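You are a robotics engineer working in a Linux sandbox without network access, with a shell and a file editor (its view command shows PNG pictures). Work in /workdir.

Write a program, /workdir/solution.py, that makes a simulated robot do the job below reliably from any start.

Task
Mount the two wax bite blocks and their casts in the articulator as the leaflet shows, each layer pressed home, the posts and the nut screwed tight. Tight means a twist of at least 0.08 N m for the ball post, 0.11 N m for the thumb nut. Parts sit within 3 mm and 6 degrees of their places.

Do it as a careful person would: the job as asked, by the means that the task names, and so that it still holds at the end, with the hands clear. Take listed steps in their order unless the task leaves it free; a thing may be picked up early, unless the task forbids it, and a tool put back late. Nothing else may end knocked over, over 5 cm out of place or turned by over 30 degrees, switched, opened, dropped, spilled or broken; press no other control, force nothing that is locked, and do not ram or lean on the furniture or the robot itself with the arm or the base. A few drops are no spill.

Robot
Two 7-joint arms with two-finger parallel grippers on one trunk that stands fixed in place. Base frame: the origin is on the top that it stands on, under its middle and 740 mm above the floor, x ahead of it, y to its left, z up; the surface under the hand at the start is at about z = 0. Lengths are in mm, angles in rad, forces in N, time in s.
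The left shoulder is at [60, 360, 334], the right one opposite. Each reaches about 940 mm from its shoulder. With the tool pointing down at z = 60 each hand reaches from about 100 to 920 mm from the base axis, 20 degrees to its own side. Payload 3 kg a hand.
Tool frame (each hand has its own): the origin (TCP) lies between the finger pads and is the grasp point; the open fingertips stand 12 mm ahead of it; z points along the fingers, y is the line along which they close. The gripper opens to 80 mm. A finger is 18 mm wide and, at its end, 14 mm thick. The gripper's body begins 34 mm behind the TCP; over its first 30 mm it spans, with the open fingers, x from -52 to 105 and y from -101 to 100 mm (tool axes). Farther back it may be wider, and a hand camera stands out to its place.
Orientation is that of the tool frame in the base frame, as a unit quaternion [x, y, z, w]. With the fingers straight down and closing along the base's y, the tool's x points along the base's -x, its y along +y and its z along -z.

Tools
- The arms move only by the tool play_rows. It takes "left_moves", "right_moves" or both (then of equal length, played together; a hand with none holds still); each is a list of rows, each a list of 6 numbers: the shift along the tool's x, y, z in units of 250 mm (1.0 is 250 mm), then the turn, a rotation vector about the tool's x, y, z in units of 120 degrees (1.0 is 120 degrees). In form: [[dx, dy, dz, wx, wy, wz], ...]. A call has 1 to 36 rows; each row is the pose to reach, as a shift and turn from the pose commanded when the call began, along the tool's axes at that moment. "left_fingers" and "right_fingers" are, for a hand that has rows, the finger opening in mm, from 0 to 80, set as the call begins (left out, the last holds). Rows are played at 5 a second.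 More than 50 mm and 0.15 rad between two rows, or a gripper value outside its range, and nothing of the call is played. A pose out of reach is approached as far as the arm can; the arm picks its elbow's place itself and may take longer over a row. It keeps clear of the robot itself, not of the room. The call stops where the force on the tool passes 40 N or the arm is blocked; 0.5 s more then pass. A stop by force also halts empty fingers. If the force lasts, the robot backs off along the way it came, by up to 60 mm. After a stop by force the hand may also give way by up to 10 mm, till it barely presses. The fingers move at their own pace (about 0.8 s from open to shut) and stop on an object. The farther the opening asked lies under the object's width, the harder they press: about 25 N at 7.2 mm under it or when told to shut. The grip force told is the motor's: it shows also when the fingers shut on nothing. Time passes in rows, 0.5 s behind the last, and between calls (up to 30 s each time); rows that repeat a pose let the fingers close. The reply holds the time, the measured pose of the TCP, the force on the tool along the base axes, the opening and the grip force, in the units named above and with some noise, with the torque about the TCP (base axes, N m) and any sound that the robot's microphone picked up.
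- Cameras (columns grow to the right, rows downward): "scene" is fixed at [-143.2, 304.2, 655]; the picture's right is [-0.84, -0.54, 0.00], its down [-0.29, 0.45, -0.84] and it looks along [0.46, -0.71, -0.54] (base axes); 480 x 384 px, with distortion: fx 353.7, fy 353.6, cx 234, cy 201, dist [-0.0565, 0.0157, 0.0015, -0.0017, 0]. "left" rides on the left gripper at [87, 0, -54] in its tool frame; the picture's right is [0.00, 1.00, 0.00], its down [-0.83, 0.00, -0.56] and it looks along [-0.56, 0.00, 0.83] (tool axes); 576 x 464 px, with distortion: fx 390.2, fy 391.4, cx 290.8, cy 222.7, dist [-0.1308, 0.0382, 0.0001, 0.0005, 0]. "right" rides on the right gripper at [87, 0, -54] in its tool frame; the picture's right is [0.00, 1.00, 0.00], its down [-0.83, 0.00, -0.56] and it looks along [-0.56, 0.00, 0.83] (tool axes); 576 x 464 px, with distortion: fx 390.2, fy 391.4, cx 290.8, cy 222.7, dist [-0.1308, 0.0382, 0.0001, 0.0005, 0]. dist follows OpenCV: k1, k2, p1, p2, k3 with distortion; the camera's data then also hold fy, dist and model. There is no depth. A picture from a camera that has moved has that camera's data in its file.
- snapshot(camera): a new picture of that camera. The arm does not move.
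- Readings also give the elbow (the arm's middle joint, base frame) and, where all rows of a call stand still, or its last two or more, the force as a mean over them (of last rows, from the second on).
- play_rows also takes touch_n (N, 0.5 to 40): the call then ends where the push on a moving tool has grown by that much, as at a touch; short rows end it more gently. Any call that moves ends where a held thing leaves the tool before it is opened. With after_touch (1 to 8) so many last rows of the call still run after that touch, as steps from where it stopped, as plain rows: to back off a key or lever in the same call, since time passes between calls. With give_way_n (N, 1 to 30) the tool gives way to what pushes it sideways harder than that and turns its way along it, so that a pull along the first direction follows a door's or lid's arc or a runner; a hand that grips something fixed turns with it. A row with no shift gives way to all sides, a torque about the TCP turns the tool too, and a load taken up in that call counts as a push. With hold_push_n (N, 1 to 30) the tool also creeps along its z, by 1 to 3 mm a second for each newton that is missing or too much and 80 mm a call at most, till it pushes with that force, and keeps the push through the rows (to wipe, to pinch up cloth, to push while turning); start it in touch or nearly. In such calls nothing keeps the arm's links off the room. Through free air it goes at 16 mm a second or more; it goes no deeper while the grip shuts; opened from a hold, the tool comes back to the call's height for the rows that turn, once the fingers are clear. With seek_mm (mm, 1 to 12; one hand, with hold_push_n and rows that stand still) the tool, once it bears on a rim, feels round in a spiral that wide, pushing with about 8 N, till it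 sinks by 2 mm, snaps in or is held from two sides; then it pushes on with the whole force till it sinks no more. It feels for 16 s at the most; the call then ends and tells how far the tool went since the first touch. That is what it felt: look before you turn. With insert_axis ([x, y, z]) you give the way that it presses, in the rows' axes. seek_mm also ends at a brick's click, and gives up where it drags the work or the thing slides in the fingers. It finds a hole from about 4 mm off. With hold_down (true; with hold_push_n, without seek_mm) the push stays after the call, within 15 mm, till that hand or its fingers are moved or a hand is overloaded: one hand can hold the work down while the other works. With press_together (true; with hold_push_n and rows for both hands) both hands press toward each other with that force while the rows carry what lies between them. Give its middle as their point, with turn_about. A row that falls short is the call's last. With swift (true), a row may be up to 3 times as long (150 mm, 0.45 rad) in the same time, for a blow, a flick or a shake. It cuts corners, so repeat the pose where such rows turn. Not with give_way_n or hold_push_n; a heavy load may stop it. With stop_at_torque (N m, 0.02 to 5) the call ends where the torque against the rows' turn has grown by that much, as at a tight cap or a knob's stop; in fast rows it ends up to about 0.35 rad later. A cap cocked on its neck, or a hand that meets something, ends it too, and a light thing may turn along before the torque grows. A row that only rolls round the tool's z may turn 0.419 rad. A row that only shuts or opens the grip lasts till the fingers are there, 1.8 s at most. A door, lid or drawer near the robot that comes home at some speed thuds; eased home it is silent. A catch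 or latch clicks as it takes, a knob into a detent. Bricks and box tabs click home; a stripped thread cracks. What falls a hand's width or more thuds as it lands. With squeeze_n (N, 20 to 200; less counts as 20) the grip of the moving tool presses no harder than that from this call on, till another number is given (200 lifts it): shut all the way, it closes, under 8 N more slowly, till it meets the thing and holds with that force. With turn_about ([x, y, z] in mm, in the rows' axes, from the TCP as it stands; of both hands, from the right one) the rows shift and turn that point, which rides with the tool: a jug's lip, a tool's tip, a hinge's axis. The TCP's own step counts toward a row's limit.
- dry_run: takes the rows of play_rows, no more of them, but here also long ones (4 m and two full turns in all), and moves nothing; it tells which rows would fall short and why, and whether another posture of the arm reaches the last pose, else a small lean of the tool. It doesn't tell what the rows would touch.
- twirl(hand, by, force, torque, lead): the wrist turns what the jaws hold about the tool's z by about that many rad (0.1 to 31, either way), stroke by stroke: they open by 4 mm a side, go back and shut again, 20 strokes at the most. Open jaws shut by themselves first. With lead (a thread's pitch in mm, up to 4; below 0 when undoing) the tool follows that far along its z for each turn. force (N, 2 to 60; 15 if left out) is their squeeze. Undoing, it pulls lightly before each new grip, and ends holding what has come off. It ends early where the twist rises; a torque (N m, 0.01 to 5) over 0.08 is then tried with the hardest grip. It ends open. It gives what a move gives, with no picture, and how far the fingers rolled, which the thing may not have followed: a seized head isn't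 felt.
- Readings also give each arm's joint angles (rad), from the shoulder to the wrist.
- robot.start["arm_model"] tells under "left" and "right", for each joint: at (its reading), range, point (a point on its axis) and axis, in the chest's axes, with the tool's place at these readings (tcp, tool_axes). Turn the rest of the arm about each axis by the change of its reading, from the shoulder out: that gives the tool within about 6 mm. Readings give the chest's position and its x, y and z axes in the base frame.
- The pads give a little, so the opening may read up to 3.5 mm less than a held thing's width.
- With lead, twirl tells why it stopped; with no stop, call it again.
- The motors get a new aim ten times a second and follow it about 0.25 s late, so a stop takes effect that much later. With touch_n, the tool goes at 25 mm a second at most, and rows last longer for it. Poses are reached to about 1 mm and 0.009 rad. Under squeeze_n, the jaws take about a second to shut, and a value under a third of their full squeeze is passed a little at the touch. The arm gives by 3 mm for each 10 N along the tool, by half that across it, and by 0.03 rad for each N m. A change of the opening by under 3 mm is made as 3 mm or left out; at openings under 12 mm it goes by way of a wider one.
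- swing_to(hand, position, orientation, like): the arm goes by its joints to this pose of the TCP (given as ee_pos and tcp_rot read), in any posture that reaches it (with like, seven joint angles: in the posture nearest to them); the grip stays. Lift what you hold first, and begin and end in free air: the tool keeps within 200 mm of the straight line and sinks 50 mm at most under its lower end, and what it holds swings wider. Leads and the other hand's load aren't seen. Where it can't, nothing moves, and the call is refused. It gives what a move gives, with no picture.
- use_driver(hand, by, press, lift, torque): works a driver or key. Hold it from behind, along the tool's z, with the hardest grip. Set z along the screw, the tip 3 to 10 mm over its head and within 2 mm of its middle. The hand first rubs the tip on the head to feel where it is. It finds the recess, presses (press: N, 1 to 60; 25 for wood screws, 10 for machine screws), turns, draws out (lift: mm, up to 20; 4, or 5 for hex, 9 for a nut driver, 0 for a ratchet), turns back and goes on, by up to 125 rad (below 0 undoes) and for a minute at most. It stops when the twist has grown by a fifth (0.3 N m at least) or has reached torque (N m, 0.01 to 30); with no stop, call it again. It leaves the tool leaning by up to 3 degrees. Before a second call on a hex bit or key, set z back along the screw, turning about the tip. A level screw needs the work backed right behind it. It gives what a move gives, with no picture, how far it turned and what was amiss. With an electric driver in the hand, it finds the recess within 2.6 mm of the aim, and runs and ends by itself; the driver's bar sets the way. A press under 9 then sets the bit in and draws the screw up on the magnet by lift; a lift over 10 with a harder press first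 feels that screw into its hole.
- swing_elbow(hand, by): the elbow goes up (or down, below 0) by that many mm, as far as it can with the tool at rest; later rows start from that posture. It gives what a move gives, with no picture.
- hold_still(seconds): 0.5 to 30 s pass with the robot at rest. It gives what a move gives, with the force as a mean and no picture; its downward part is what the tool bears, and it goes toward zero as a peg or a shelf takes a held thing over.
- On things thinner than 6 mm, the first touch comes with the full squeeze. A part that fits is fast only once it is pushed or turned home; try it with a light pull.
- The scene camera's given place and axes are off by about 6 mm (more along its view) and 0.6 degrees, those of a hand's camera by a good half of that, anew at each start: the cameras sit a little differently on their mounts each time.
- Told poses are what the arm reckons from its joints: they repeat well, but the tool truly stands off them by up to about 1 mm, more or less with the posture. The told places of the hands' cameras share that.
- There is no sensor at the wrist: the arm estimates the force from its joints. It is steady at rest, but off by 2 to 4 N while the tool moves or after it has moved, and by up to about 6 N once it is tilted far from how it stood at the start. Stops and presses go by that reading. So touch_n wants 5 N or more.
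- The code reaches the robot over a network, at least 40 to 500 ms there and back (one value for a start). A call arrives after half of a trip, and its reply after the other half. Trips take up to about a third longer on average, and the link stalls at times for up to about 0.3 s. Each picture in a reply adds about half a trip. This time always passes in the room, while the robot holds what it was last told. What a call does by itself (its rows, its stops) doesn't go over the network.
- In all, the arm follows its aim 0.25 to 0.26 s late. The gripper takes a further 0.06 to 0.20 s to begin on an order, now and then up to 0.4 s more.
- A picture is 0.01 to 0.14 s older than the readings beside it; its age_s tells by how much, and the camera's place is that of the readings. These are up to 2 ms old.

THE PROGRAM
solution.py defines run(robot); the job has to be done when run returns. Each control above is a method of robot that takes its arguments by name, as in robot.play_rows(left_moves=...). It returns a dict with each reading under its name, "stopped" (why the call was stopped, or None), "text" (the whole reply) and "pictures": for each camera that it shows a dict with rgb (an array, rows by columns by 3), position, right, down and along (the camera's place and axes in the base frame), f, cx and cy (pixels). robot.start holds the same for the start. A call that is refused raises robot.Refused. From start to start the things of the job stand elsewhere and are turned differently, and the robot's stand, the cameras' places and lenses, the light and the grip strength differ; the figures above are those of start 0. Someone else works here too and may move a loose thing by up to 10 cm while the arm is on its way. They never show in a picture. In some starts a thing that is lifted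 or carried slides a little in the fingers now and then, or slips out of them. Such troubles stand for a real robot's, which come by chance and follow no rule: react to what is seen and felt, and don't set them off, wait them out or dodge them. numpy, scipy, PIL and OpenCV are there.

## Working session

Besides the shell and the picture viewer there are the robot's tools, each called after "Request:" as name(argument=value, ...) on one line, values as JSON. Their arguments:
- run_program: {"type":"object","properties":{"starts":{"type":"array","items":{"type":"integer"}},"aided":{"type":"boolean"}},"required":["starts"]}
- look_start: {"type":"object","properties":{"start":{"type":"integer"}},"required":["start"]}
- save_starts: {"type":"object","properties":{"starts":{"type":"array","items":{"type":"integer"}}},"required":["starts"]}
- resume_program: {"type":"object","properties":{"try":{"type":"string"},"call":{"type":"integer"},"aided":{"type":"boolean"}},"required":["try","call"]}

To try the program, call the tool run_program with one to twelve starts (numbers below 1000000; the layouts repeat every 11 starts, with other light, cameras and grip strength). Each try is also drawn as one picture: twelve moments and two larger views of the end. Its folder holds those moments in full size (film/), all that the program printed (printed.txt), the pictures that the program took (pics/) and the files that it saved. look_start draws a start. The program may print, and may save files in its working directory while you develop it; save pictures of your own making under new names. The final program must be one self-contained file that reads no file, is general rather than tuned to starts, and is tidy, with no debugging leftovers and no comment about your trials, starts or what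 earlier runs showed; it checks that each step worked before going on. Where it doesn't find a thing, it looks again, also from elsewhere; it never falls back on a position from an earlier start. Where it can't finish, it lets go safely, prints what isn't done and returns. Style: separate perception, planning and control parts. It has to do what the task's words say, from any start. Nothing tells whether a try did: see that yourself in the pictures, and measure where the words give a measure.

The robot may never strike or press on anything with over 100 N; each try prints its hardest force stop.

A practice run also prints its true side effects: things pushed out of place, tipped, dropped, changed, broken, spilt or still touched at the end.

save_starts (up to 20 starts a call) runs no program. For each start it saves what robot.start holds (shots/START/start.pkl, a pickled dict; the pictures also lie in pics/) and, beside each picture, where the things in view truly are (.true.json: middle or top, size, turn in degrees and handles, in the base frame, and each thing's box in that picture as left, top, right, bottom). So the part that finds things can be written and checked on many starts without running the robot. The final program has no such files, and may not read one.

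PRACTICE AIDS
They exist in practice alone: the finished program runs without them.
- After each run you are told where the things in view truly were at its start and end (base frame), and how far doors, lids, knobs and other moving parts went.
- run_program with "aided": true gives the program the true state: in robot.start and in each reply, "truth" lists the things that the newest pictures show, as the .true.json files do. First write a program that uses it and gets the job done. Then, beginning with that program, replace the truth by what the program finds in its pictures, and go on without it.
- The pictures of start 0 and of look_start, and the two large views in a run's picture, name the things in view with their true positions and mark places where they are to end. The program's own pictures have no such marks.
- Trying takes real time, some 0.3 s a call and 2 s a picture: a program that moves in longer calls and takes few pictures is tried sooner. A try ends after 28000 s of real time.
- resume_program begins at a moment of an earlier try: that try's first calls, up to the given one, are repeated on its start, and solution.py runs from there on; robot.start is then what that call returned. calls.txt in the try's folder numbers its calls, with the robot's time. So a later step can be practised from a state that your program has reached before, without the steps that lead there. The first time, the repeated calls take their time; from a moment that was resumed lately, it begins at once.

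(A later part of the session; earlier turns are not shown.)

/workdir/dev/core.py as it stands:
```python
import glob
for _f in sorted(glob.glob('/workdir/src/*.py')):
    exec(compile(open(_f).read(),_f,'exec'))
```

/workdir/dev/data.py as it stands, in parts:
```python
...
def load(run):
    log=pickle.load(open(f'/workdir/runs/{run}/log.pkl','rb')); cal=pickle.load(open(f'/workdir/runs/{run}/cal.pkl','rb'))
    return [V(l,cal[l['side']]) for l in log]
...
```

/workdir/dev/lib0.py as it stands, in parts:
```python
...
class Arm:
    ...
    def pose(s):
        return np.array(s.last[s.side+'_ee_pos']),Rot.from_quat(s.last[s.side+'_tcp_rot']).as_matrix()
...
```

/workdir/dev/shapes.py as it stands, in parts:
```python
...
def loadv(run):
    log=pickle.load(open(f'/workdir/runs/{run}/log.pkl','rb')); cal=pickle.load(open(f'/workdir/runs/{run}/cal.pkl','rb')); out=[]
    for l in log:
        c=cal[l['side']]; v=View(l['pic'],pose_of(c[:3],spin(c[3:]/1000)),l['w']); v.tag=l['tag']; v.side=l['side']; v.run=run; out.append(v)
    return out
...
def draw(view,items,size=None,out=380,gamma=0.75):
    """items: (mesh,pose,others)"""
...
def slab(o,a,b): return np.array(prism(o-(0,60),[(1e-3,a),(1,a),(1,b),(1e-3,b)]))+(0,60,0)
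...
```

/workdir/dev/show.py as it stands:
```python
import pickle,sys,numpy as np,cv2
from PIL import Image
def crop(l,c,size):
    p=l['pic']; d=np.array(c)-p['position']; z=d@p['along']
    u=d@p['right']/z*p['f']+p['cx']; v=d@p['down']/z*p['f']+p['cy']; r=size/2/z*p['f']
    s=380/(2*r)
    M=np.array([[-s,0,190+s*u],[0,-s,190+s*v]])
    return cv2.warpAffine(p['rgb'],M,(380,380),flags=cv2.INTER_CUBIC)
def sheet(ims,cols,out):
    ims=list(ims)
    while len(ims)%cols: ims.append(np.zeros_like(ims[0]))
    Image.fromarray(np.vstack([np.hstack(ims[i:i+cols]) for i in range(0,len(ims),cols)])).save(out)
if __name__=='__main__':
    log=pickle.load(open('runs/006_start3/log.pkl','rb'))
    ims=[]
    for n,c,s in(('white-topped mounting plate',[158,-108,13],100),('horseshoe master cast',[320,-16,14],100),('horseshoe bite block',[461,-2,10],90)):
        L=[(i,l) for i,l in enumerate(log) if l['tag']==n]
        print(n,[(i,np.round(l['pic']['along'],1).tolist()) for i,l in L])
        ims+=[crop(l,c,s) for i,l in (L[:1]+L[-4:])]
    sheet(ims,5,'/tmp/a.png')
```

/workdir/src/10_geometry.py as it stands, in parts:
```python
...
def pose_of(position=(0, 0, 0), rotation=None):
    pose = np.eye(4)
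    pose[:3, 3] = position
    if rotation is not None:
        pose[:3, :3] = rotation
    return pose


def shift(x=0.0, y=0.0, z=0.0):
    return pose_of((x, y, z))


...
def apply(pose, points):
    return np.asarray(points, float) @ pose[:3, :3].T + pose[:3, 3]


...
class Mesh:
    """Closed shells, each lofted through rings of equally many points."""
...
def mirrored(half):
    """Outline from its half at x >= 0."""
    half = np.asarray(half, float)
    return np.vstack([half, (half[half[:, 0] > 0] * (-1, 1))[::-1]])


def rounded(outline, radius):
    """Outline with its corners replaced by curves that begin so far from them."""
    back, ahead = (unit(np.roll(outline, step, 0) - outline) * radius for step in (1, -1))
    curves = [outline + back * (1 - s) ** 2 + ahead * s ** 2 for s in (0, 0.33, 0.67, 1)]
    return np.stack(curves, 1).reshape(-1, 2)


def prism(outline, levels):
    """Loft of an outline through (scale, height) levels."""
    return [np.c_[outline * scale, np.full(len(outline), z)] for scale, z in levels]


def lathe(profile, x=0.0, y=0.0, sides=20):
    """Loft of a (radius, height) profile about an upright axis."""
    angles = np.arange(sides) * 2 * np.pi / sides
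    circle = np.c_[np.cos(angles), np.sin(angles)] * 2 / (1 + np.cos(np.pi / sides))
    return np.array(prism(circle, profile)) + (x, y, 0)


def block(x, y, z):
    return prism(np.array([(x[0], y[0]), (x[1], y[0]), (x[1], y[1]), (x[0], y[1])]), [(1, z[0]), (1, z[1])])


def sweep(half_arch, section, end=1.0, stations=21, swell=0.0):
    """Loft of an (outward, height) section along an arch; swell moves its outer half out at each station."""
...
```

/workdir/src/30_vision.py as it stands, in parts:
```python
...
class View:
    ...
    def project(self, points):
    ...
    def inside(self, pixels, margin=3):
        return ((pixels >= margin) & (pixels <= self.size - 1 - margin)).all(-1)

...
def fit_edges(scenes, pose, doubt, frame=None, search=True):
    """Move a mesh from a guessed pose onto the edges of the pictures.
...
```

View /tmp/a.png

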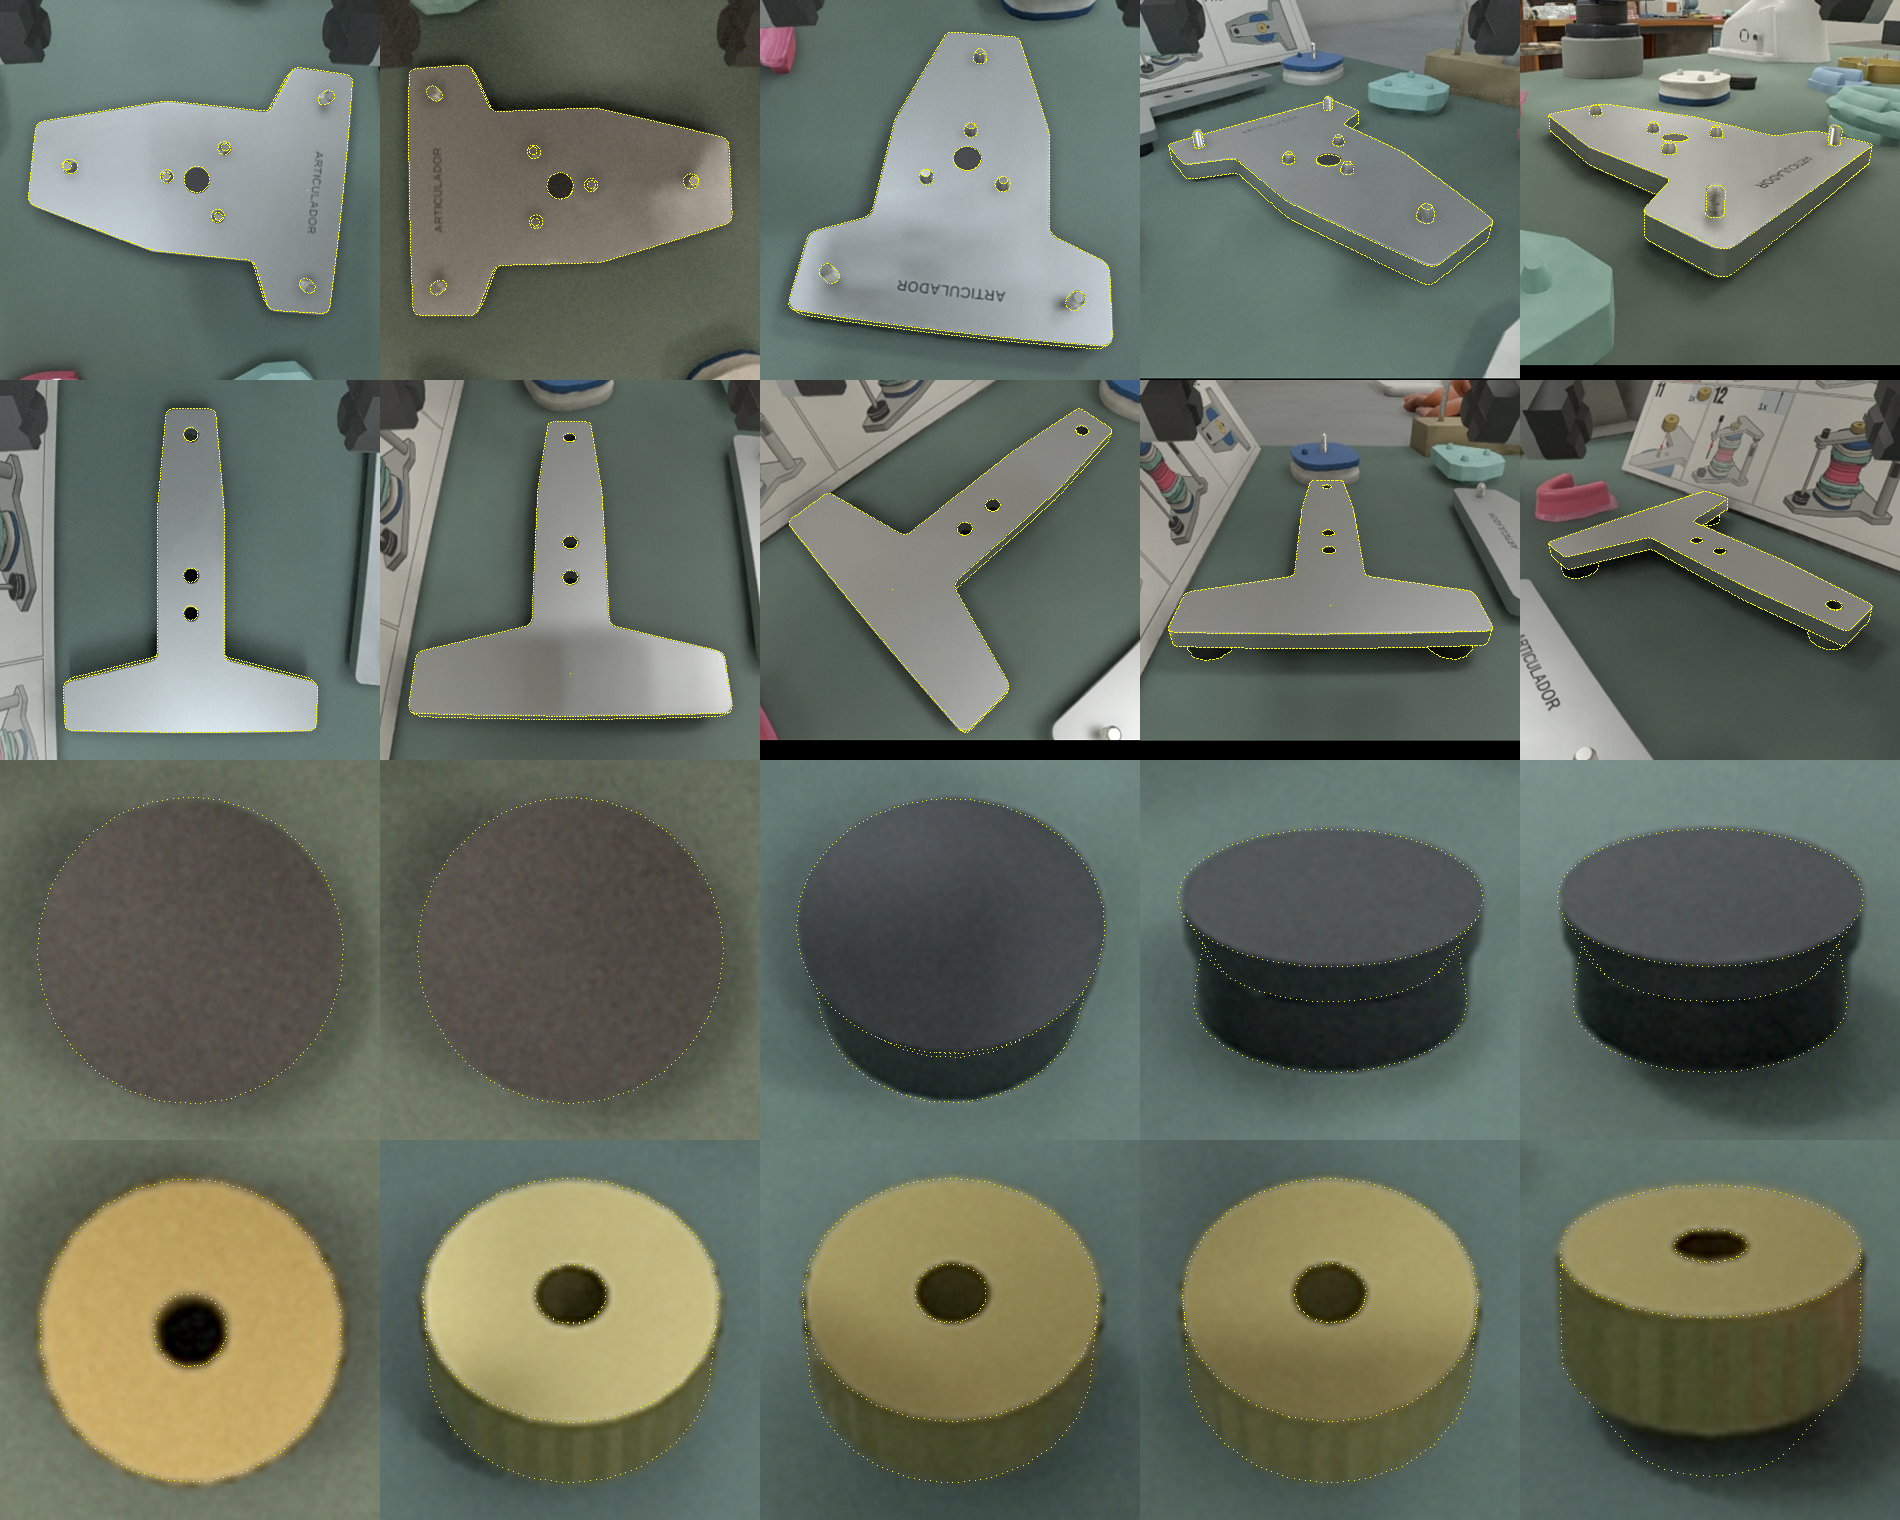

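```bash
cd /workdir && python3 - <<'E'
s=open('src/10_geometry.py').read()
s=s.replace('''def lathe(''','''def slab(outline, bottom, top, hub):
    """Loft of a flat plate whose outline is star-shaped about the hub."""
    return np.array(prism(outline - hub, [(1e-3, bottom), (1, bottom), (1, top), (1e-3, top)])) + (*hub, 0)


def lathe(''')
open('src/10_geometry.py','w').write(s)
E
cat > src/20_models.py <<'E'


# ----------------------------------------------------------------------------------------------
# The kit. In a part's frame x runs across, y to the rear and z up from where the part rests.
# ----------------------------------------------------------------------------------------------

KEYS = ((18, 13), (-18, 13), (0, -16))
STUDS = ((50, 64), (-50, 64))
PEG = (0, -68)
PLATE_OUTLINE = mirrored([(0, -29), (15.3, -27.9), (24.1, -24.9), (30.1, -19.9), (33.7, -12.8), (34.9, 0),
                          (33.7, 12.8), (30.1, 19.9), (24.1, 24.9), (15.3, 27.9), (0, 29)])
CAST_OUTLINE = mirrored([(0, -30.4), (19, -24.9), (33, 2), (33, 20), (25, 28.5)])
CAST_ARCH = [(0, -22), (8.5, -18.4), (15, -9.6), (19.6, 1), (22, 11), (23.5, 23.5)]
WAX_ARCH = [(0, -15.2), (7.6, -12), (14.3, -4.6), (18.7, 5.3), (21.6, 15.5), (23.5, 27.4)]


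def keys(z, places=KEYS):
    return [lathe([(3.5, z), (3.2, z + 2.5), (2, z + 5)], x, y, 10) for x, y in places]


def spot(radius, z, x=0, y=0):
    return lathe([(radius, z), (radius, z + 0.05)], x, y, 12)


def heel(side):
    angles = np.arange(8) * np.pi / 4
    return [np.c_[side * (x + half_width * np.cos(angles)), np.full(8, y), z + half_height * np.sin(angles)]
            for x, half_width, y, z, half_height in ((23.1, 13.2, 21, 15.1, 7.6), (23.8, 9.9, 29, 14.6, 4.9),
                                                     (24.2, 5.5, 33.6, 11.6, 5.5))]


MESHES = {
    "base": Mesh(
        slab(rounded(mirrored([(22, -90), (40, -20), (40, 35), (66, 46), (66, 80)]), 4), 3.5, 13, (0, 60)),
        spot(6.8, 13), *keys(13), lathe([(3.9, 13), (3.6, 16), (2.2, 19)], *PEG, 10),
        *[lathe([(3, 13), (3, 21.5), (2, 22.5)], x, y, 10) for x, y in STUDS]),
    "white plate": Mesh(prism(PLATE_OUTLINE, [(1, 0), (1, 6.5), (0.93, 13.5), (0.99, 19), (0.985, 20)]), *keys(20)),
    "horseshoe cast": Mesh(
        prism(CAST_OUTLINE, [(1, 0), (1, 6.8)]), heel(1), heel(-1),
        sweep(CAST_ARCH, [(8.2, 6.6), (12.8, 14.9), (12.1, 17.6), (-7.9, 19.8), (-12.2, 15), (-8.1, 6.7)]),
        sweep(CAST_ARCH, [(6.4, 19.4), (4.8, 24.9), (3, 26.4), (-3.8, 26.4), (-4.3, 25.3), (-7.7, 19.6)], 0.9, 17)),
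    "horseshoe block": Mesh(
        sweep(WAX_ARCH, [(9.3, 0.9), (8.3, 5.8), (-7.9, 6.5), (-9.6, 1.2)]),
        sweep(WAX_ARCH, [(8.2, 5.8), (5.7, 13), (5.9, 17), (4.4, 20.2), (-5, 20.2), (-6.4, 17), (-6, 12), (-8, 5.8)], 0.93)),
    "palate block": Mesh(
        sweep(WAX_ARCH, [(9.3, 18.4), (7, 13.8), (-6.1, 10.1), (-9.5, 18)]),
        sweep(WAX_ARCH, [(6.7, 13.8), (4.9, 2), (4.2, 0), (-4.6, 0), (-6.4, 2.3), (-6.6, 11.4)], 0.94),
        [np.c_[np.array([15.1, 6.3, -6.3, -15.1]) * scale, np.full(4, y), [17.5, 18.3, 18.3, 17.5]]
         for scale, y in ((0.3, -8), (1, 26))]),
    "keyed cast": Mesh(
        prism(CAST_OUTLINE, [(1, 8.8), (1, 21.3)]), *keys(21.3),
        sweep([(0, -20), (7, -17.5), (13, -11), (17.5, -2), (20.5, 9), (22, 21)],
              [(6.5, 8.8), (4.5, 2), (0, 0), (-4.5, 2), (-6.5, 8.8)], 1, 11)),
    "blue plate": Mesh(
        prism(PLATE_OUTLINE, [(0.99, 0), (1, 1.5), (1, 6.5), (0.91, 10), (0.99, 14.8)]),
        prism(PLATE_OUTLINE, [(1, 14.8), (1, 20.2)]), *keys(20.2, [(0, 18)]),
        lathe([(3, 20.2), (3, 36), (2, 37)], sides=10)),
    "post": Mesh(lathe([(9, 0), (9, 66), (9.4, 66.5), (9.4, 93), (3, 101), (3, 107), (4.3, 108.5), (5, 111),
                        (4.3, 113.5), (2.5, 115.3), (0.5, 116)])),
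    "incisal table": Mesh(lathe([(14.7, 0), (14.5, 9.5), (16, 9.6), (16, 13)], sides=28)),
    "top arm": Mesh(
        slab(rounded(mirrored([(12, -81), (16, -30), (16, 40), (62, 52), (62, 76)]), 3), 9.2, 17, (0, 60)),
        *[spot(3.4, 17, 0, y) for y in (0, 18, PEG[1])], lathe([(8.8, 0), (8.8, 9.2)], *PEG, 12),
        *[lathe([(10.2, 0), (10.2, 9.2)], x, y, 12) for x, y in STUDS]),
    "thumb nut": Mesh(lathe([(8, 0), (8, 4), (13.1, 4.1), (13.1, 14.8)], sides=24), spot(3.2, 14.8)),
    "incisal pin": Mesh(lathe([(0.8, 0), (2.9, 5), (2.9, 113), (7, 113.1), (7, 127)], sides=14)),
    "rack": Mesh(block((-22, 22), (-78, 78), (0, 34))),
}
E
cat > /tmp/p.py <<'E'
import sys; sys.path.insert(0,'/workdir/dev')
from shapes import *
ims=[]
for run,s in(('006_start3',3),('007_start7',7)):
    Vs=loadv(run); TT=[]
    for c in('scene','left','right'): TT+=json.load(open(f'/workdir/shots/{s}/pics/000_{c}.true.json'))['things']
    from collections import Counter; print(Counter((v.tag,v.side) for v in Vs))
    for nm,key in(('ball post','post'),('incisal pin','incisal pin')):
        t=[t for t in TT if t['name']==nm][-1]; p0=pose_of([*t['centre'][:2],6]); c=np.array(t['centre'])
        vs=[v for v in Vs if v.side=='right' and v.inside(v.project(apply(p0,[[0,0,40],[0,0,120]])),5).all() and np.linalg.norm(v.camera[:3,3]-c)<300]
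        vs.sort(key=lambda v:np.linalg.norm(v.camera[:3,3]-c)); print(nm,len(vs))
        if not vs: continue
        f=fit_edges([(v,MESHES[key],[]) for v in vs[:8]],p0,(2,2,1,2,2,0.01),frame=p0@shift(0,0,60)); print(f.support,f.pose[:3,3],f.pose[:3,2],t['centre'])
        ims+=[draw(v,[(MESHES[key],f.pose,[])],out=600) for v in vs[:3]]
sheet(ims,3,'/tmp/a.png')
E
python3 /tmp/p.py
```

```text
Counter({('articulator base', 'left'): 13, ('leaflet', 'right'): 13, ('leaflet', 'left'): 12, ('horseshoe bite block', 'left'): 11, ('white-topped mounting plate', 'left'): 10, ('horseshoe master cast', 'left'): 10, ('thumb nut', 'left'): 9, ('incisal table', 'left'): 9, ('articulator top arm', 'left'): 9, ('articulator top arm', 'right'): 9, ('blue-topped mounting plate', 'right'): 7, ('fingers', 'left'): 6, ('fingers', 'right'): 6, ('incisal pin', 'right'): 5, ('ball post', 'right'): 4, ('palate bite block', 'left'): 1})
ball post 9
0.6131347417831421 [ 295.91 -391.23    5.74] [-0.  0.  1.] [295.0, -390.0, 64.0]
incisal pin 9
0.7527973055839539 [ 350.4  -383.11    5.73] [-0.06 -0.01  1.  ] [346.0, -383.0, 69.0]
Counter({('leaflet', 'right'): 13, ('leaflet', 'left'): 12, ('blue-topped mounting plate', 'right'): 7, ('fingers', 'left'): 6, ('fingers', 'right'): 6, ('horseshoe master cast', 'left'): 5, ('horseshoe bite block', 'left'): 5, ('articulator base', 'left'): 5, ('palate bite block', 'left'): 5, ('articulator base', 'right'): 5, ('keyed master cast', 'right'): 5, ('ball post', 'right'): 5, ('incisal table', 'left'): 4, ('white-topped mounting plate', 'left'): 3, ('horseshoe bite block', 'right'): 3, ('thumb nut', 'left'): 2, ('incisal pin', 'right'): 2, ('horseshoe master cast', 'right'): 1})
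ball post 10
0.6382024884223938 [ 292.11 -372.07    7.13] [0. 0. 1.] [292.0, -372.0, 64.0]
incisal pin 10
0.6906793713569641 [ 347.31 -369.31    6.74] [-0.05 -0.    1.  ] [344.0, -370.0, 69.0]
```

View /tmp/a.png

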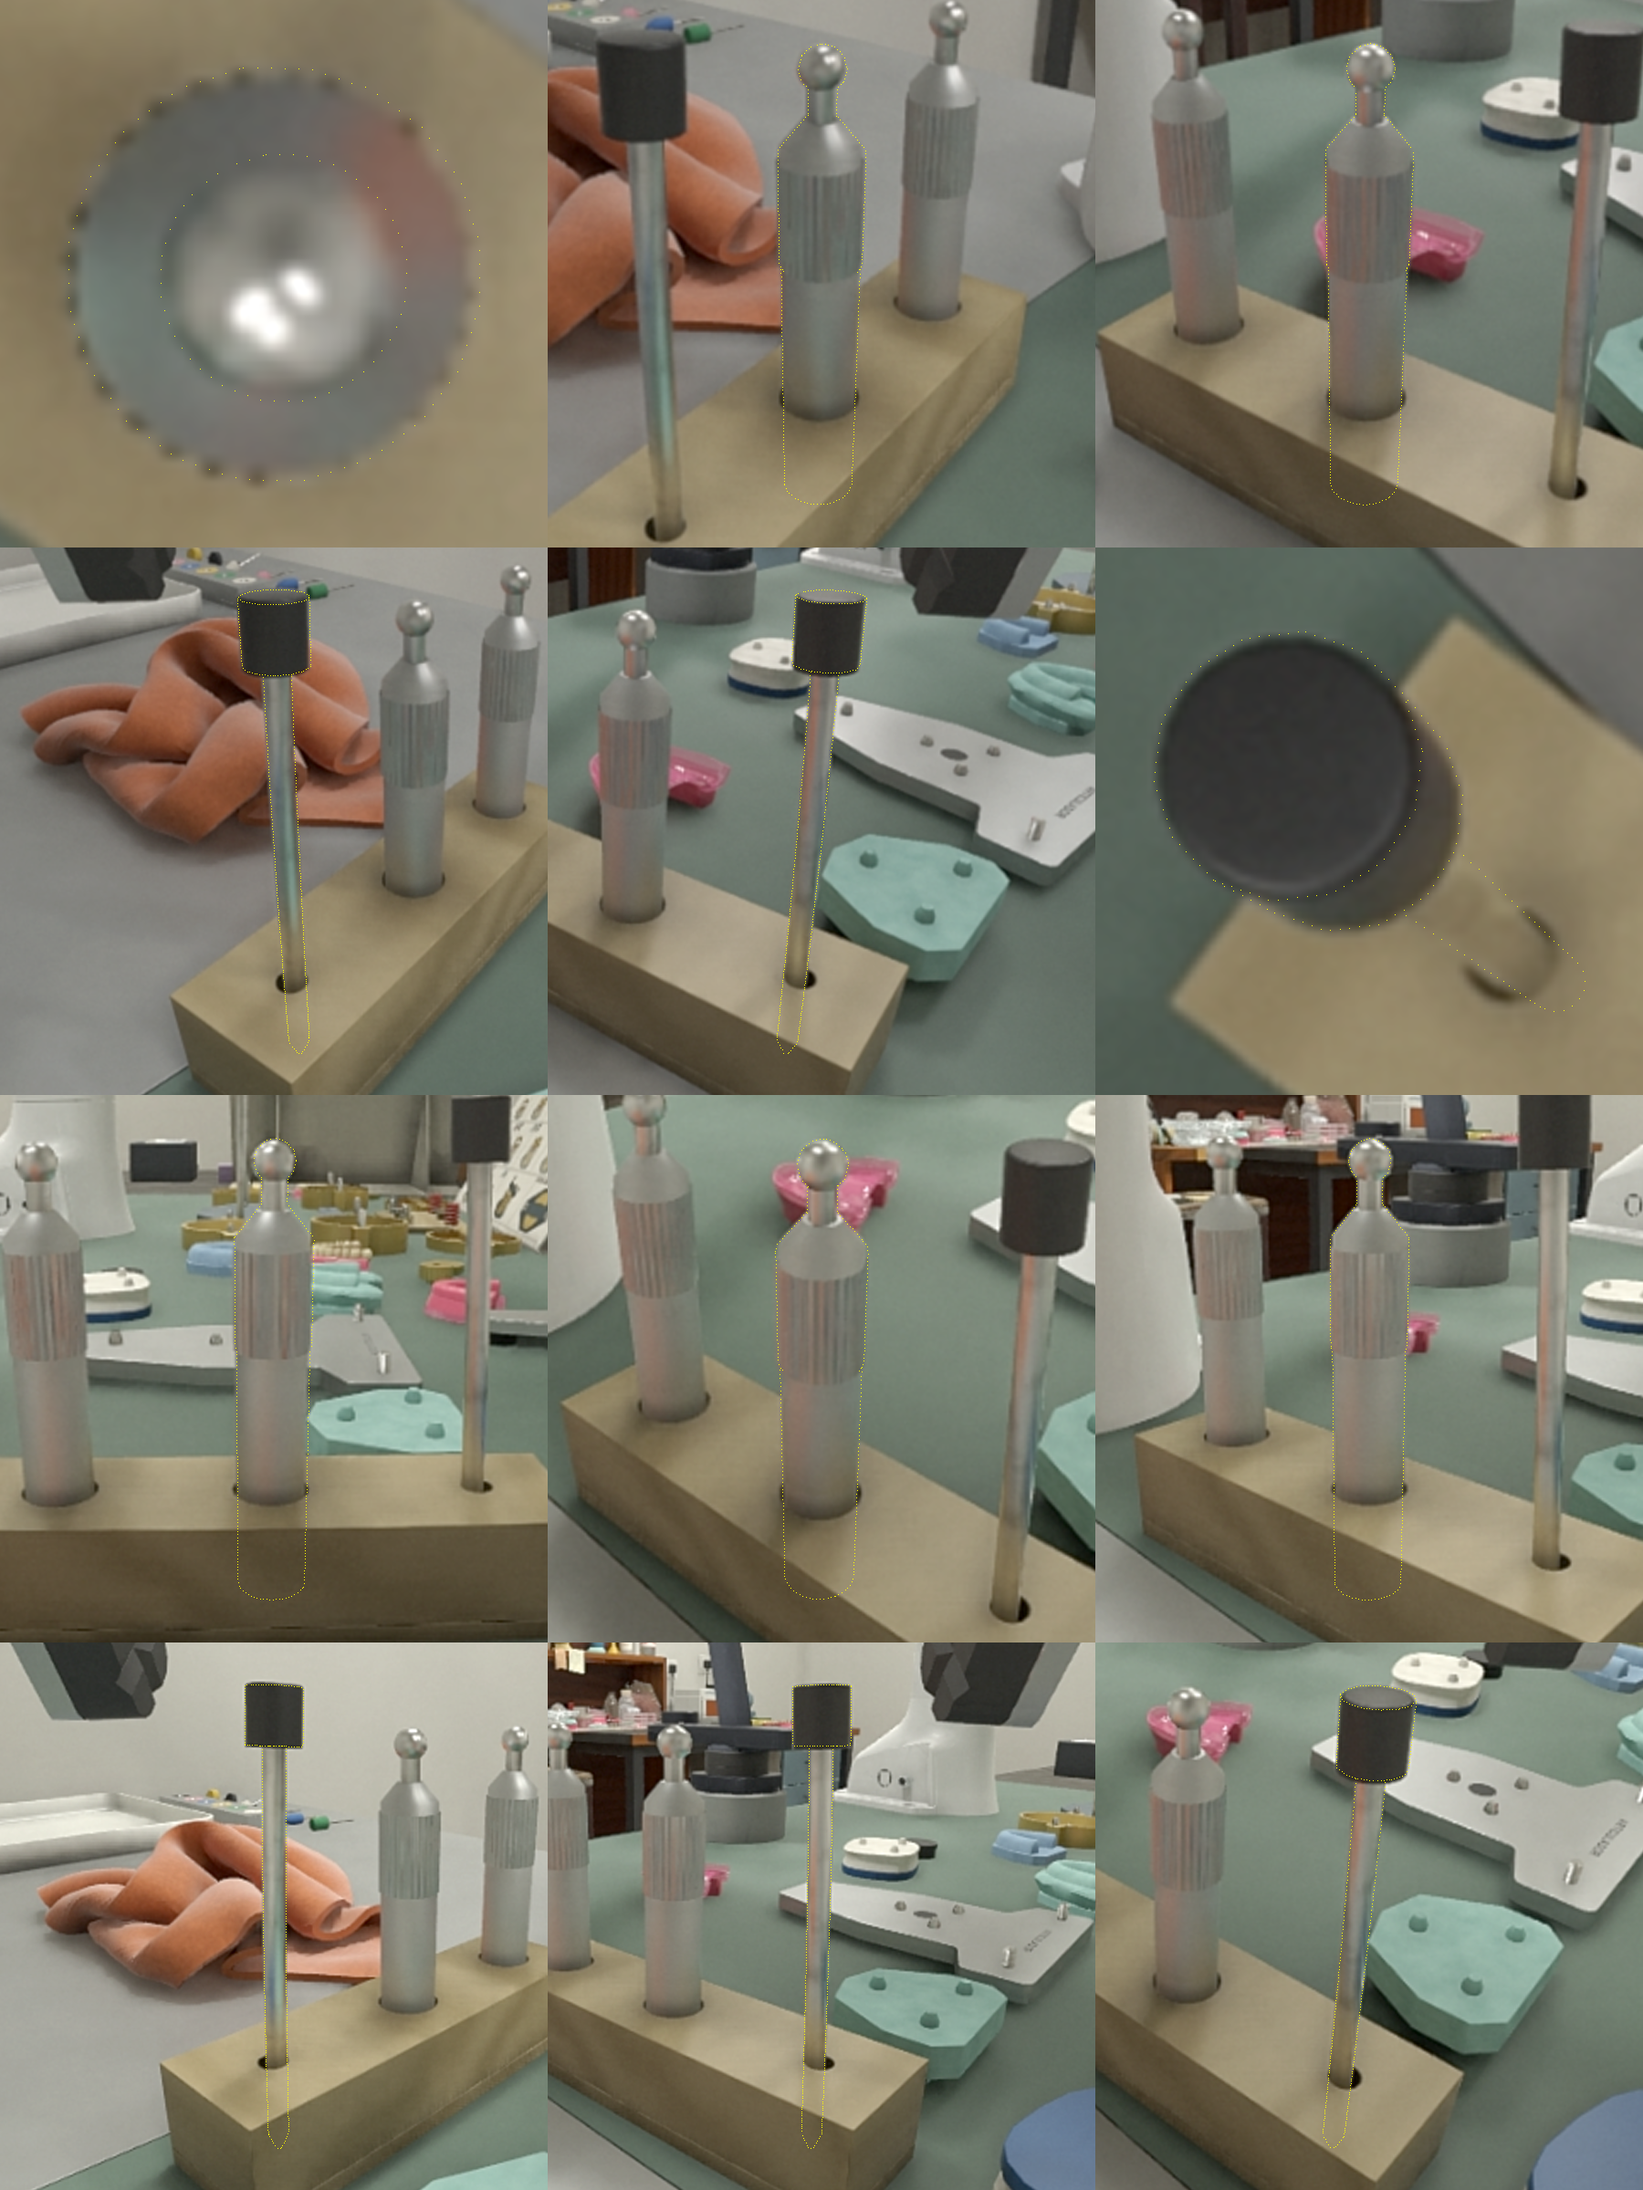

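```bash
cd /workdir && python3 - <<'E'
import pickle,numpy as np
np.set_printoptions(precision=2,suppress=True,linewidth=200)
for s in range(11):
    st=pickle.load(open(f'shots/{s}/start.pkl','rb'))
    print(s,st['left_ee_pos'],st['right_ee_pos'],np.array(st['left_joint angles']),np.array(st['right_joint angles']),st['chest position'])
print(st['arm_model']['right']); print(st['text'])
E
sed -n 1,200p runs/009_start3/printed.txt | cut -c1-250 | tail -30; cat dev/e5.py
```

```text
0 [578.2, -58.8, 296.4] [69.1, -779.7, 331.7] [ 0.61  0.39  0.09  1.63 -0.04  1.13  0.7 ] [-1.53 -0.39 -0.02  2.48 -0.01  1.05 -1.54] [0.0, 0.0, 334.2]
1 [480.5, -66.9, 242.6] [442.9, -523.2, 339.1] [ 0.71  0.25  0.09  1.98 -0.03  0.91  0.81] [-0.41 -0.41  0.01  2.47  0.01  1.07 -0.41] [-0.1, 0.1, 333.9]
2 [577.1, -68.3, 321.6] [402.8, -537.6, 253.4] [ 0.62  0.39  0.09  1.56 -0.04  1.19  0.71] [-0.52 -0.38  0.04  2.69  0.02  0.83 -0.5 ] [-0.1, -0.1, 333.9]
3 [590.6, -78.7, 333.7] [385.6, -397.2, 260.1] [ 0.62  0.45  0.09  1.45 -0.04  1.25  0.71] [-0.15 -0.61  0.04  2.85  0.03  0.9  -0.13] [-0.0, -0.1, 334.1]
4 [586.8, -57.9, 310.8] [69.6, -779.7, 328.3] [ 0.6   0.4   0.09  1.57 -0.04  1.17  0.69] [-1.53 -0.38 -0.02  2.48 -0.01  1.04 -1.54] [-0.1, 0.0, 333.8]
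5 [593.1, -47.3, 301.3] [378.8, -555.2, 296.6] [ 0.58  0.4   0.09  1.6  -0.04  1.14  0.68] [-0.57 -0.5   0.02  2.67  0.01  0.97 -0.56] [-0.0, 0.1, 334.0]
6 [609.6, -38.0, 274.0] [463.7, -504.0, 247.1] [ 0.56  0.45  0.08  1.6  -0.04  1.1   0.65] [-0.36 -0.24  0.02  2.57  0.01  0.81 -0.35] [0.2, -0.1, 334.0]
7 [578.0, -69.3, 318.3] [445.2, -477.9, 316.6] [ 0.62  0.4   0.09  1.56 -0.04  1.18  0.71] [-0.3  -0.42  0.    2.55  0.    1.02 -0.3 ] [-0.1, 0.2, 333.9]
8 [629.4, -16.5, 252.1] [365.9, -480.1, 298.7] [ 0.53  0.48  0.07  1.6  -0.04  1.06  0.61] [-0.43 -0.67  0.06  2.78  0.04  1.03 -0.41] [-0.2, 0.1, 334.2]
9 [511.2, -84.0, 346.6] [454.1, -495.5, 317.2] [ 0.57  0.26  0.23  1.7  -0.06  1.19  0.82] [-0.34 -0.38  0.01  2.51  0.01  1.01 -0.34] [0.0, -0.1, 334.0]
10 [553.0, -86.9, 242.8] [332.7, -501.2, 287.8] [-0.03  0.66  0.94  1.67 -0.58  1.12  1.08] [-0.04 -0.81 -0.45  2.84 -0.36  1.08 -0.18] [-0.1, -0.0, 334.0]
{'at': [-0.03473, -0.80756, -0.44803, 2.84157, -0.36216, 1.08385, -0.17994], 'range': [[-2.86234, 2.86234], [-1.72788, 1.72788], [-2.86234, 2.86234], [0.10472, 3.03687], [-2.86234, 2.86234], [-0.57596, 3.12414], [-3.64774, 2.07694]], 'point': [[60.0, -360.0, 0.0], [60.0, -360.0, 0.0], [-168.2, -352.1, 218.5], [-118.1, -389.6, 272.2], [246.1, -485.6, 160.7], [246.1, -485.6, 160.7], [332.7, -501.4, 53.8]], 'axis': [[0.0, 0.0, 1.0], [0.0348, 0.9994, 0.0], [-0.7222, 0.0252, 0.6913], [0.3306, 0.8903, 0.313], [0.8695, -0.1584, -0.4679], [0.1792, 0.9838, -0.0001], [0.0001, -0.0001, -1.0]], 'slides': [False, False, False, False, False, False, False], 'tcp': [332.7, -501.4, -46.2], 'tool_axes': [[-1.0, 0.0003, -0.0001], [0.0003, 1.0, -0.0001], [0.0001, -0.0001, -1.0]]}
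time: 0.0
left_ee_pos: [553.0, -86.9, 242.8]
left_tcp_rot: [0.0, 1.0, 0.0, 0.0]
left_ft_force: [0.0, 0.0, 0.0]
left_torque: [0.0, 0.0, 0.0]
left_width: 79.9
left_grasp_force: 0.1
left_joint angles: [-0.03, 0.656, 0.941, 1.67, -0.579, 1.121, 1.077]
left_elbow: [293.0, 300.0, 554.8]
right_ee_pos: [332.7, -501.2, 287.8]
right_tcp_rot: [0.0, 1.0, 0.0, 0.0]
right_ft_force: [0.0, 0.0, 0.0]
right_torque: [0.0, 0.0, 0.0]
right_width: 79.9
right_grasp_force: 0.1
right_joint angles: [-0.035, -0.808, -0.449, 2.841, -0.361, 1.084, -0.18]
right_elbow: [-117.9, -390.1, 606.1]
chest position: [-0.1, -0.0, 334.0]
chest axes: [[1.0, 0.0, 0.0], [0.0, 1.0, 0.0], [0.0, 0.0, 1.0]]
   TRUE horseshoe bite block [464.0, -4.0, 31.0] -74.0 0 [20.0, 41.0]
   TRUE horseshoe bite block [464.0, -4.0, 10.0] -74.0 0 [0.0, 21.0]
== horseshoe bite block front 200
at [456.8  -6.2  17.9] F [ 0.6  0.3 -1.5] w 42.2 0.1 
grip [456.8  -6.2  18.1] F [ 0.6  0.2 -1.2] w 17.3 31.2 
   TRUE horseshoe bite block [467.0, -3.0, 10.0] -74.0 0 [0.0, 21.0]
lift [456.4  -6.5  38.3] F [ 1.2  1.3 -0.8] w 17.0 30.7 
   TRUE horseshoe bite block [467.0, -4.0, 31.0] -74.0 0 [20.0, 41.0]
   TRUE horseshoe bite block [467.0, -3.0, 10.0] -74.0 0 [0.0, 21.0]
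== horseshoe bite block across 23
at [478.6   0.6  17.8] F [ 0.7  0.3 -0.2] w 79.9 0.1 
grip [478.6   0.6  17.7] F [ 0.7  0.3 -0.1] w 51.3 18.0 
   TRUE horseshoe bite block [467.0, -3.0, 10.0] -74.0 0 [0.0, 21.0]
lift [478.1   0.4  37.9] F [-1.3 -0.7  0. ] w 51.3 17.6 
   TRUE horseshoe bite block [466.0, -3.0, 31.0] -74.0 0 [20.0, 41.0]
   TRUE horseshoe bite block [467.0, -3.0, 10.0] -74.0 0 [0.0, 21.0]
== palate bite block frontback 20
at [ 281.7 -221.1  186.8] F [-0.4  0.5  1.1] w 69.7 0.0 
grip [ 281.6 -221.1  186.5] F [-0.5  0.5  1. ] w 0.0 24.1 
   TRUE palate bite block [212.0, -298.0, 10.0] -100.0 0 [0.0, 21.0]
lift [ 281.1 -221.2  206.6] F [ 0.7 -0.3 -0.3] w 0.0 23.6 
   TRUE palate bite block [212.0, -298.0, 10.0] -100.0 0 [0.0, 21.0]
   TRUE palate bite block [212.0, -298.0, 10.0] -100.0 0 [0.0, 21.0]
== palate bite block frontback 200
at [ 273.7 -230.2  222.9] F [-0.1  0.8 -0.7] w 70.4 0.0 
grip [ 273.8 -230.3  222.9] F [ 0.   1.1 -0.3] w 0.0 22.2 
   TRUE palate bite block [212.0, -298.0, 10.0] -100.0 0 [0.0, 21.0]
lift [ 274.3 -231.2  242.9] F [-1.3  0.9 -0.5] w 0.0 21.7 
   TRUE palate bite block [212.0, -298.0, 10.0] -100.0 0 [0.0, 21.0]
   TRUE palate bite block [212.0, -298.0, 10.0] -100.0 0 [0.0, 21.0]
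import sys; sys.path.insert(0,'/workdir/dev')
from lib1 import *
# name, centre offset y in stack frame, grasp y, grasp z, guess of bottom z when home
L=[('white-topped mounting plate',0,0,17,12),('horseshoe master cast',1,12,19,32),('horseshoe bite block',-3.5,12,16,52),
   ('palate bite block',-3.5,12,18,71),('keyed master cast',-0.5,11,21,80),('blue-topped mounting plate',0,0,18,101)]
def run(robot):
    a=A(robot,'right'); l=A(robot,'left'); l.move([400,300,350],DOWN); a.last=l.last
    a.see('scene')
    pb,Rb=a.frame('articulator base'); pb=pb+Rb@[0,5,0]
    for n,oy,gy,gz,zb in L:
        print('=====',n)
        p,R=a.frame(n); tilt=30
        G=rz(90)@ry(tilt)@DOWN
        g=p+R@[0,gy,gz]
        a.move(np.r_[a.pose()[0][:2],220]); a.move([max(g[0],260),g[1],220],R@G,fingers=80); a.move(g+[0,0,60],R@G); a.see()
        a.fine(g,R@G,step=15); a.rep('at')
        a.still(8,fingers=0,squeeze_n=40); a.rep('grip')
        a.move(g+[0,0,40],R@G,step=15); a.see(); a.pt(n); a.rep('lift')
        a.move([max(g[0],260),g[1],200],R@G)
        t=pb+Rb@[0,oy+gy,zb+gz]
        a.move(np.r_[t[:2],200],Rb@G); a.fine(t+[0,0,16],Rb@G); a.see(); a.pt(n); a.still(); a.rep('hover'); F0=a.F()
        for i in range(30):
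            a.rel([0,0,-2 if abs(a.F()[2]-F0[2])<3 else -1.2]); a.rep('  down')
            if abs(a.F()[2]-F0[2])>28 or a.last['stopped']: break
        a.see(); a.pt(n)
        for i in range(12):
            a.rel([0,0,2]); a.rep('  up')
            if (a.F()[2]-F0[2])<-3: break
        a.rel([0,0,-2]); a.still(6,fingers=80); a.rep('open')
        a.rel([0,0,60],3); a.see(); a.pt(n); a.pt('articulator base')
```

```bash
cd /workdir && cat > dev/layouts.py <<'E'
import json,numpy as np
NAMES={'articulator base':'base','articulator top arm':'top arm','incisal pin':'incisal pin','white-topped mounting plate':'white plate','horseshoe master cast':'horseshoe cast','horseshoe bite block':'horseshoe block','palate bite block':'palate block','keyed master cast':'keyed cast','blue-topped mounting plate':'blue plate','incisal table':'incisal table','thumb nut':'thumb nut','post holder':'rack','ball post':'post','bite leaflet':'leaflet'}
def things(s):
    T={}
    for c in('scene','left','right'):
        for t in json.load(open(f'/workdir/shots/{s}/pics/000_{c}.true.json'))['things']:
            T[(t['name'],tuple(t['centre']))]=t
    return list(T.values())
if __name__=='__main__':
    for s in range(11):
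        print(s,'; '.join(f"{NAMES[t['name']]} {t['centre'][0]:.0f},{t['centre'][1]:.0f},{t['yaw']:.0f}" for t in sorted(things(s),key=lambda t:t['name']) if t['name'] in NAMES))
E
python3 dev/layouts.py
```

```text
0 base 262,-453,-86; top arm 475,-462,0; post 163,-673,90; post 218,-672,90; blue plate 434,-611,-103; horseshoe block 400,-329,-84; horseshoe cast 315,-329,-90; incisal pin 270,-672,-90; incisal table 155,-234,80; keyed cast 336,-592,-76; palate block 239,-591,-95; thumb nut 301,-236,99; white plate 184,-316,-89
1 base 254,-170,-93; top arm 475,-162,0; post 295,-397,102; post 349,-386,102; leaflet 642,-160,-90; blue plate 410,-295,-89; horseshoe block 418,-25,-84; horseshoe cast 317,-34,-95; incisal pin 399,-375,-78; incisal table 150,20,93; keyed cast 321,-295,-88; palate block 205,-299,-110; thumb nut 430,44,108; white plate 216,-39,-92
2 base 259,-172,-89; top arm 475,-162,0; post 252,-393,95; post 307,-387,95; leaflet 648,-182,-89; blue plate 469,-296,-90; horseshoe block 450,-10,-72; horseshoe cast 329,-13,-83; incisal pin 359,-383,-85; incisal table 250,11,70; keyed cast 315,-300,-74; palate block 179,-301,-105; rack 307,-387,-85; thumb nut 364,63,88; white plate 151,-41,-83
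3 base 302,-163,-96; top arm 475,-162,0; post 241,-399,99; post 295,-390,99; leaflet 642,-160,-90; blue plate 477,-305,-71; horseshoe block 461,-2,-78; horseshoe cast 320,-16,-98; incisal pin 346,-383,-81; incisal table 138,9,115; keyed cast 343,-299,-88; palate block 212,-298,-100; rack 295,-390,-81; thumb nut 430,64,90; white plate 158,-108,-81
4 base 277,-470,-87; top arm 458,-461,0; post 179,-682,83; post 233,-688,83; blue plate 396,-637,-93; horseshoe block 434,-307,-80; horseshoe cast 324,-325,-96; incisal pin 285,-694,-97; incisal table 258,-246,82; keyed cast 312,-594,-80; palate block 193,-594,-81; thumb nut 311,-250,95; white plate 204,-323,-98
5 base 303,-149,-89; top arm 475,-162,0; post 265,-376,88; post 320,-378,88; leaflet 642,-160,-90; blue plate 464,-320,-90; horseshoe block 475,-29,-77; horseshoe cast 329,-21,-93; incisal pin 372,-380,-92; incisal table 373,49,89; keyed cast 314,-291,-85; palate block 164,-193,-66; rack 320,-378,-92; thumb nut 322,63,86; white plate 158,-69,-94
6 base 287,-165,-91; top arm 475,-162,0; post 373,-387,85; post 428,-392,85; leaflet 642,-160,-90; blue plate 414,-305,-91; horseshoe block 450,2,-74; horseshoe cast 328,-17,-96; incisal pin 479,-397,-95; incisal table 217,56,104; keyed cast 334,-287,-82; palate block 222,-287,-81; rack 428,-392,-95; thumb nut 227,-4,102; white plate 144,-146,-76
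7 base 272,-153,-88; top arm 475,-162,0; post 237,-375,93; post 292,-372,93; leaflet 647,-173,-90; blue plate 424,-332,-103; horseshoe block 417,-26,-107; horseshoe cast 329,-7,-96; incisal pin 344,-370,-87; incisal table 175,51,79; keyed cast 334,-283,-86; palate block 127,-206,-66; rack 292,-372,-87; thumb nut 418,82,111; white plate 178,-25,-72
8 base 277,-462,-96; top arm 465,-457,2; post 301,-697,102; post 354,-685,102; blue plate 420,-595,-94; horseshoe block 462,-306,-108; horseshoe cast 330,-335,-89; incisal pin 405,-675,-78; incisal table 167,-223,79; keyed cast 324,-592,-90; palate block 184,-604,-113; thumb nut 315,-249,79; white plate 200,-319,-84
9 base 288,-158,-96; top arm 461,-161,-1; post 288,-384,86; post 343,-388,86; leaflet 646,-118,-90; blue plate 455,-296,-99; horseshoe block 441,6,-59; horseshoe cast 326,-19,-93; incisal pin 394,-392,-94; incisal table 242,55,76; keyed cast 333,-304,-98; palate block 143,-226,-85; rack 343,-388,-94; thumb nut 306,60,82; white plate 165,-31,-88
10 base 285,-170,-95; top arm 475,-162,0; post 216,-376,87; post 270,-379,87; leaflet 648,-153,-90; blue plate 451,-325,-113; horseshoe block 452,-3,-55; horseshoe cast 328,-23,-102; incisal pin 322,-382,-93; incisal table 249,-38,57; keyed cast 314,-301,-87; palate block 121,-184,-102; rack 270,-379,-93; thumb nut 327,58,81; white plate 161,-34,-113
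```

```bash
cd /workdir && python3 - <<'E'
from PIL import Image
import numpy as np
ims=[np.array(Image.open(f'shots/{s}/pics/000_scene.png').convert('RGB')) for s in (1,2,3,4,5,6,7,8,9,10,0)]
ims.append(np.zeros_like(ims[0]))
Image.fromarray(np.vstack([np.hstack(ims[i:i+4]) for i in (0,4,8)])).save('/tmp/a.png')
E
```

```text
(no output)
```

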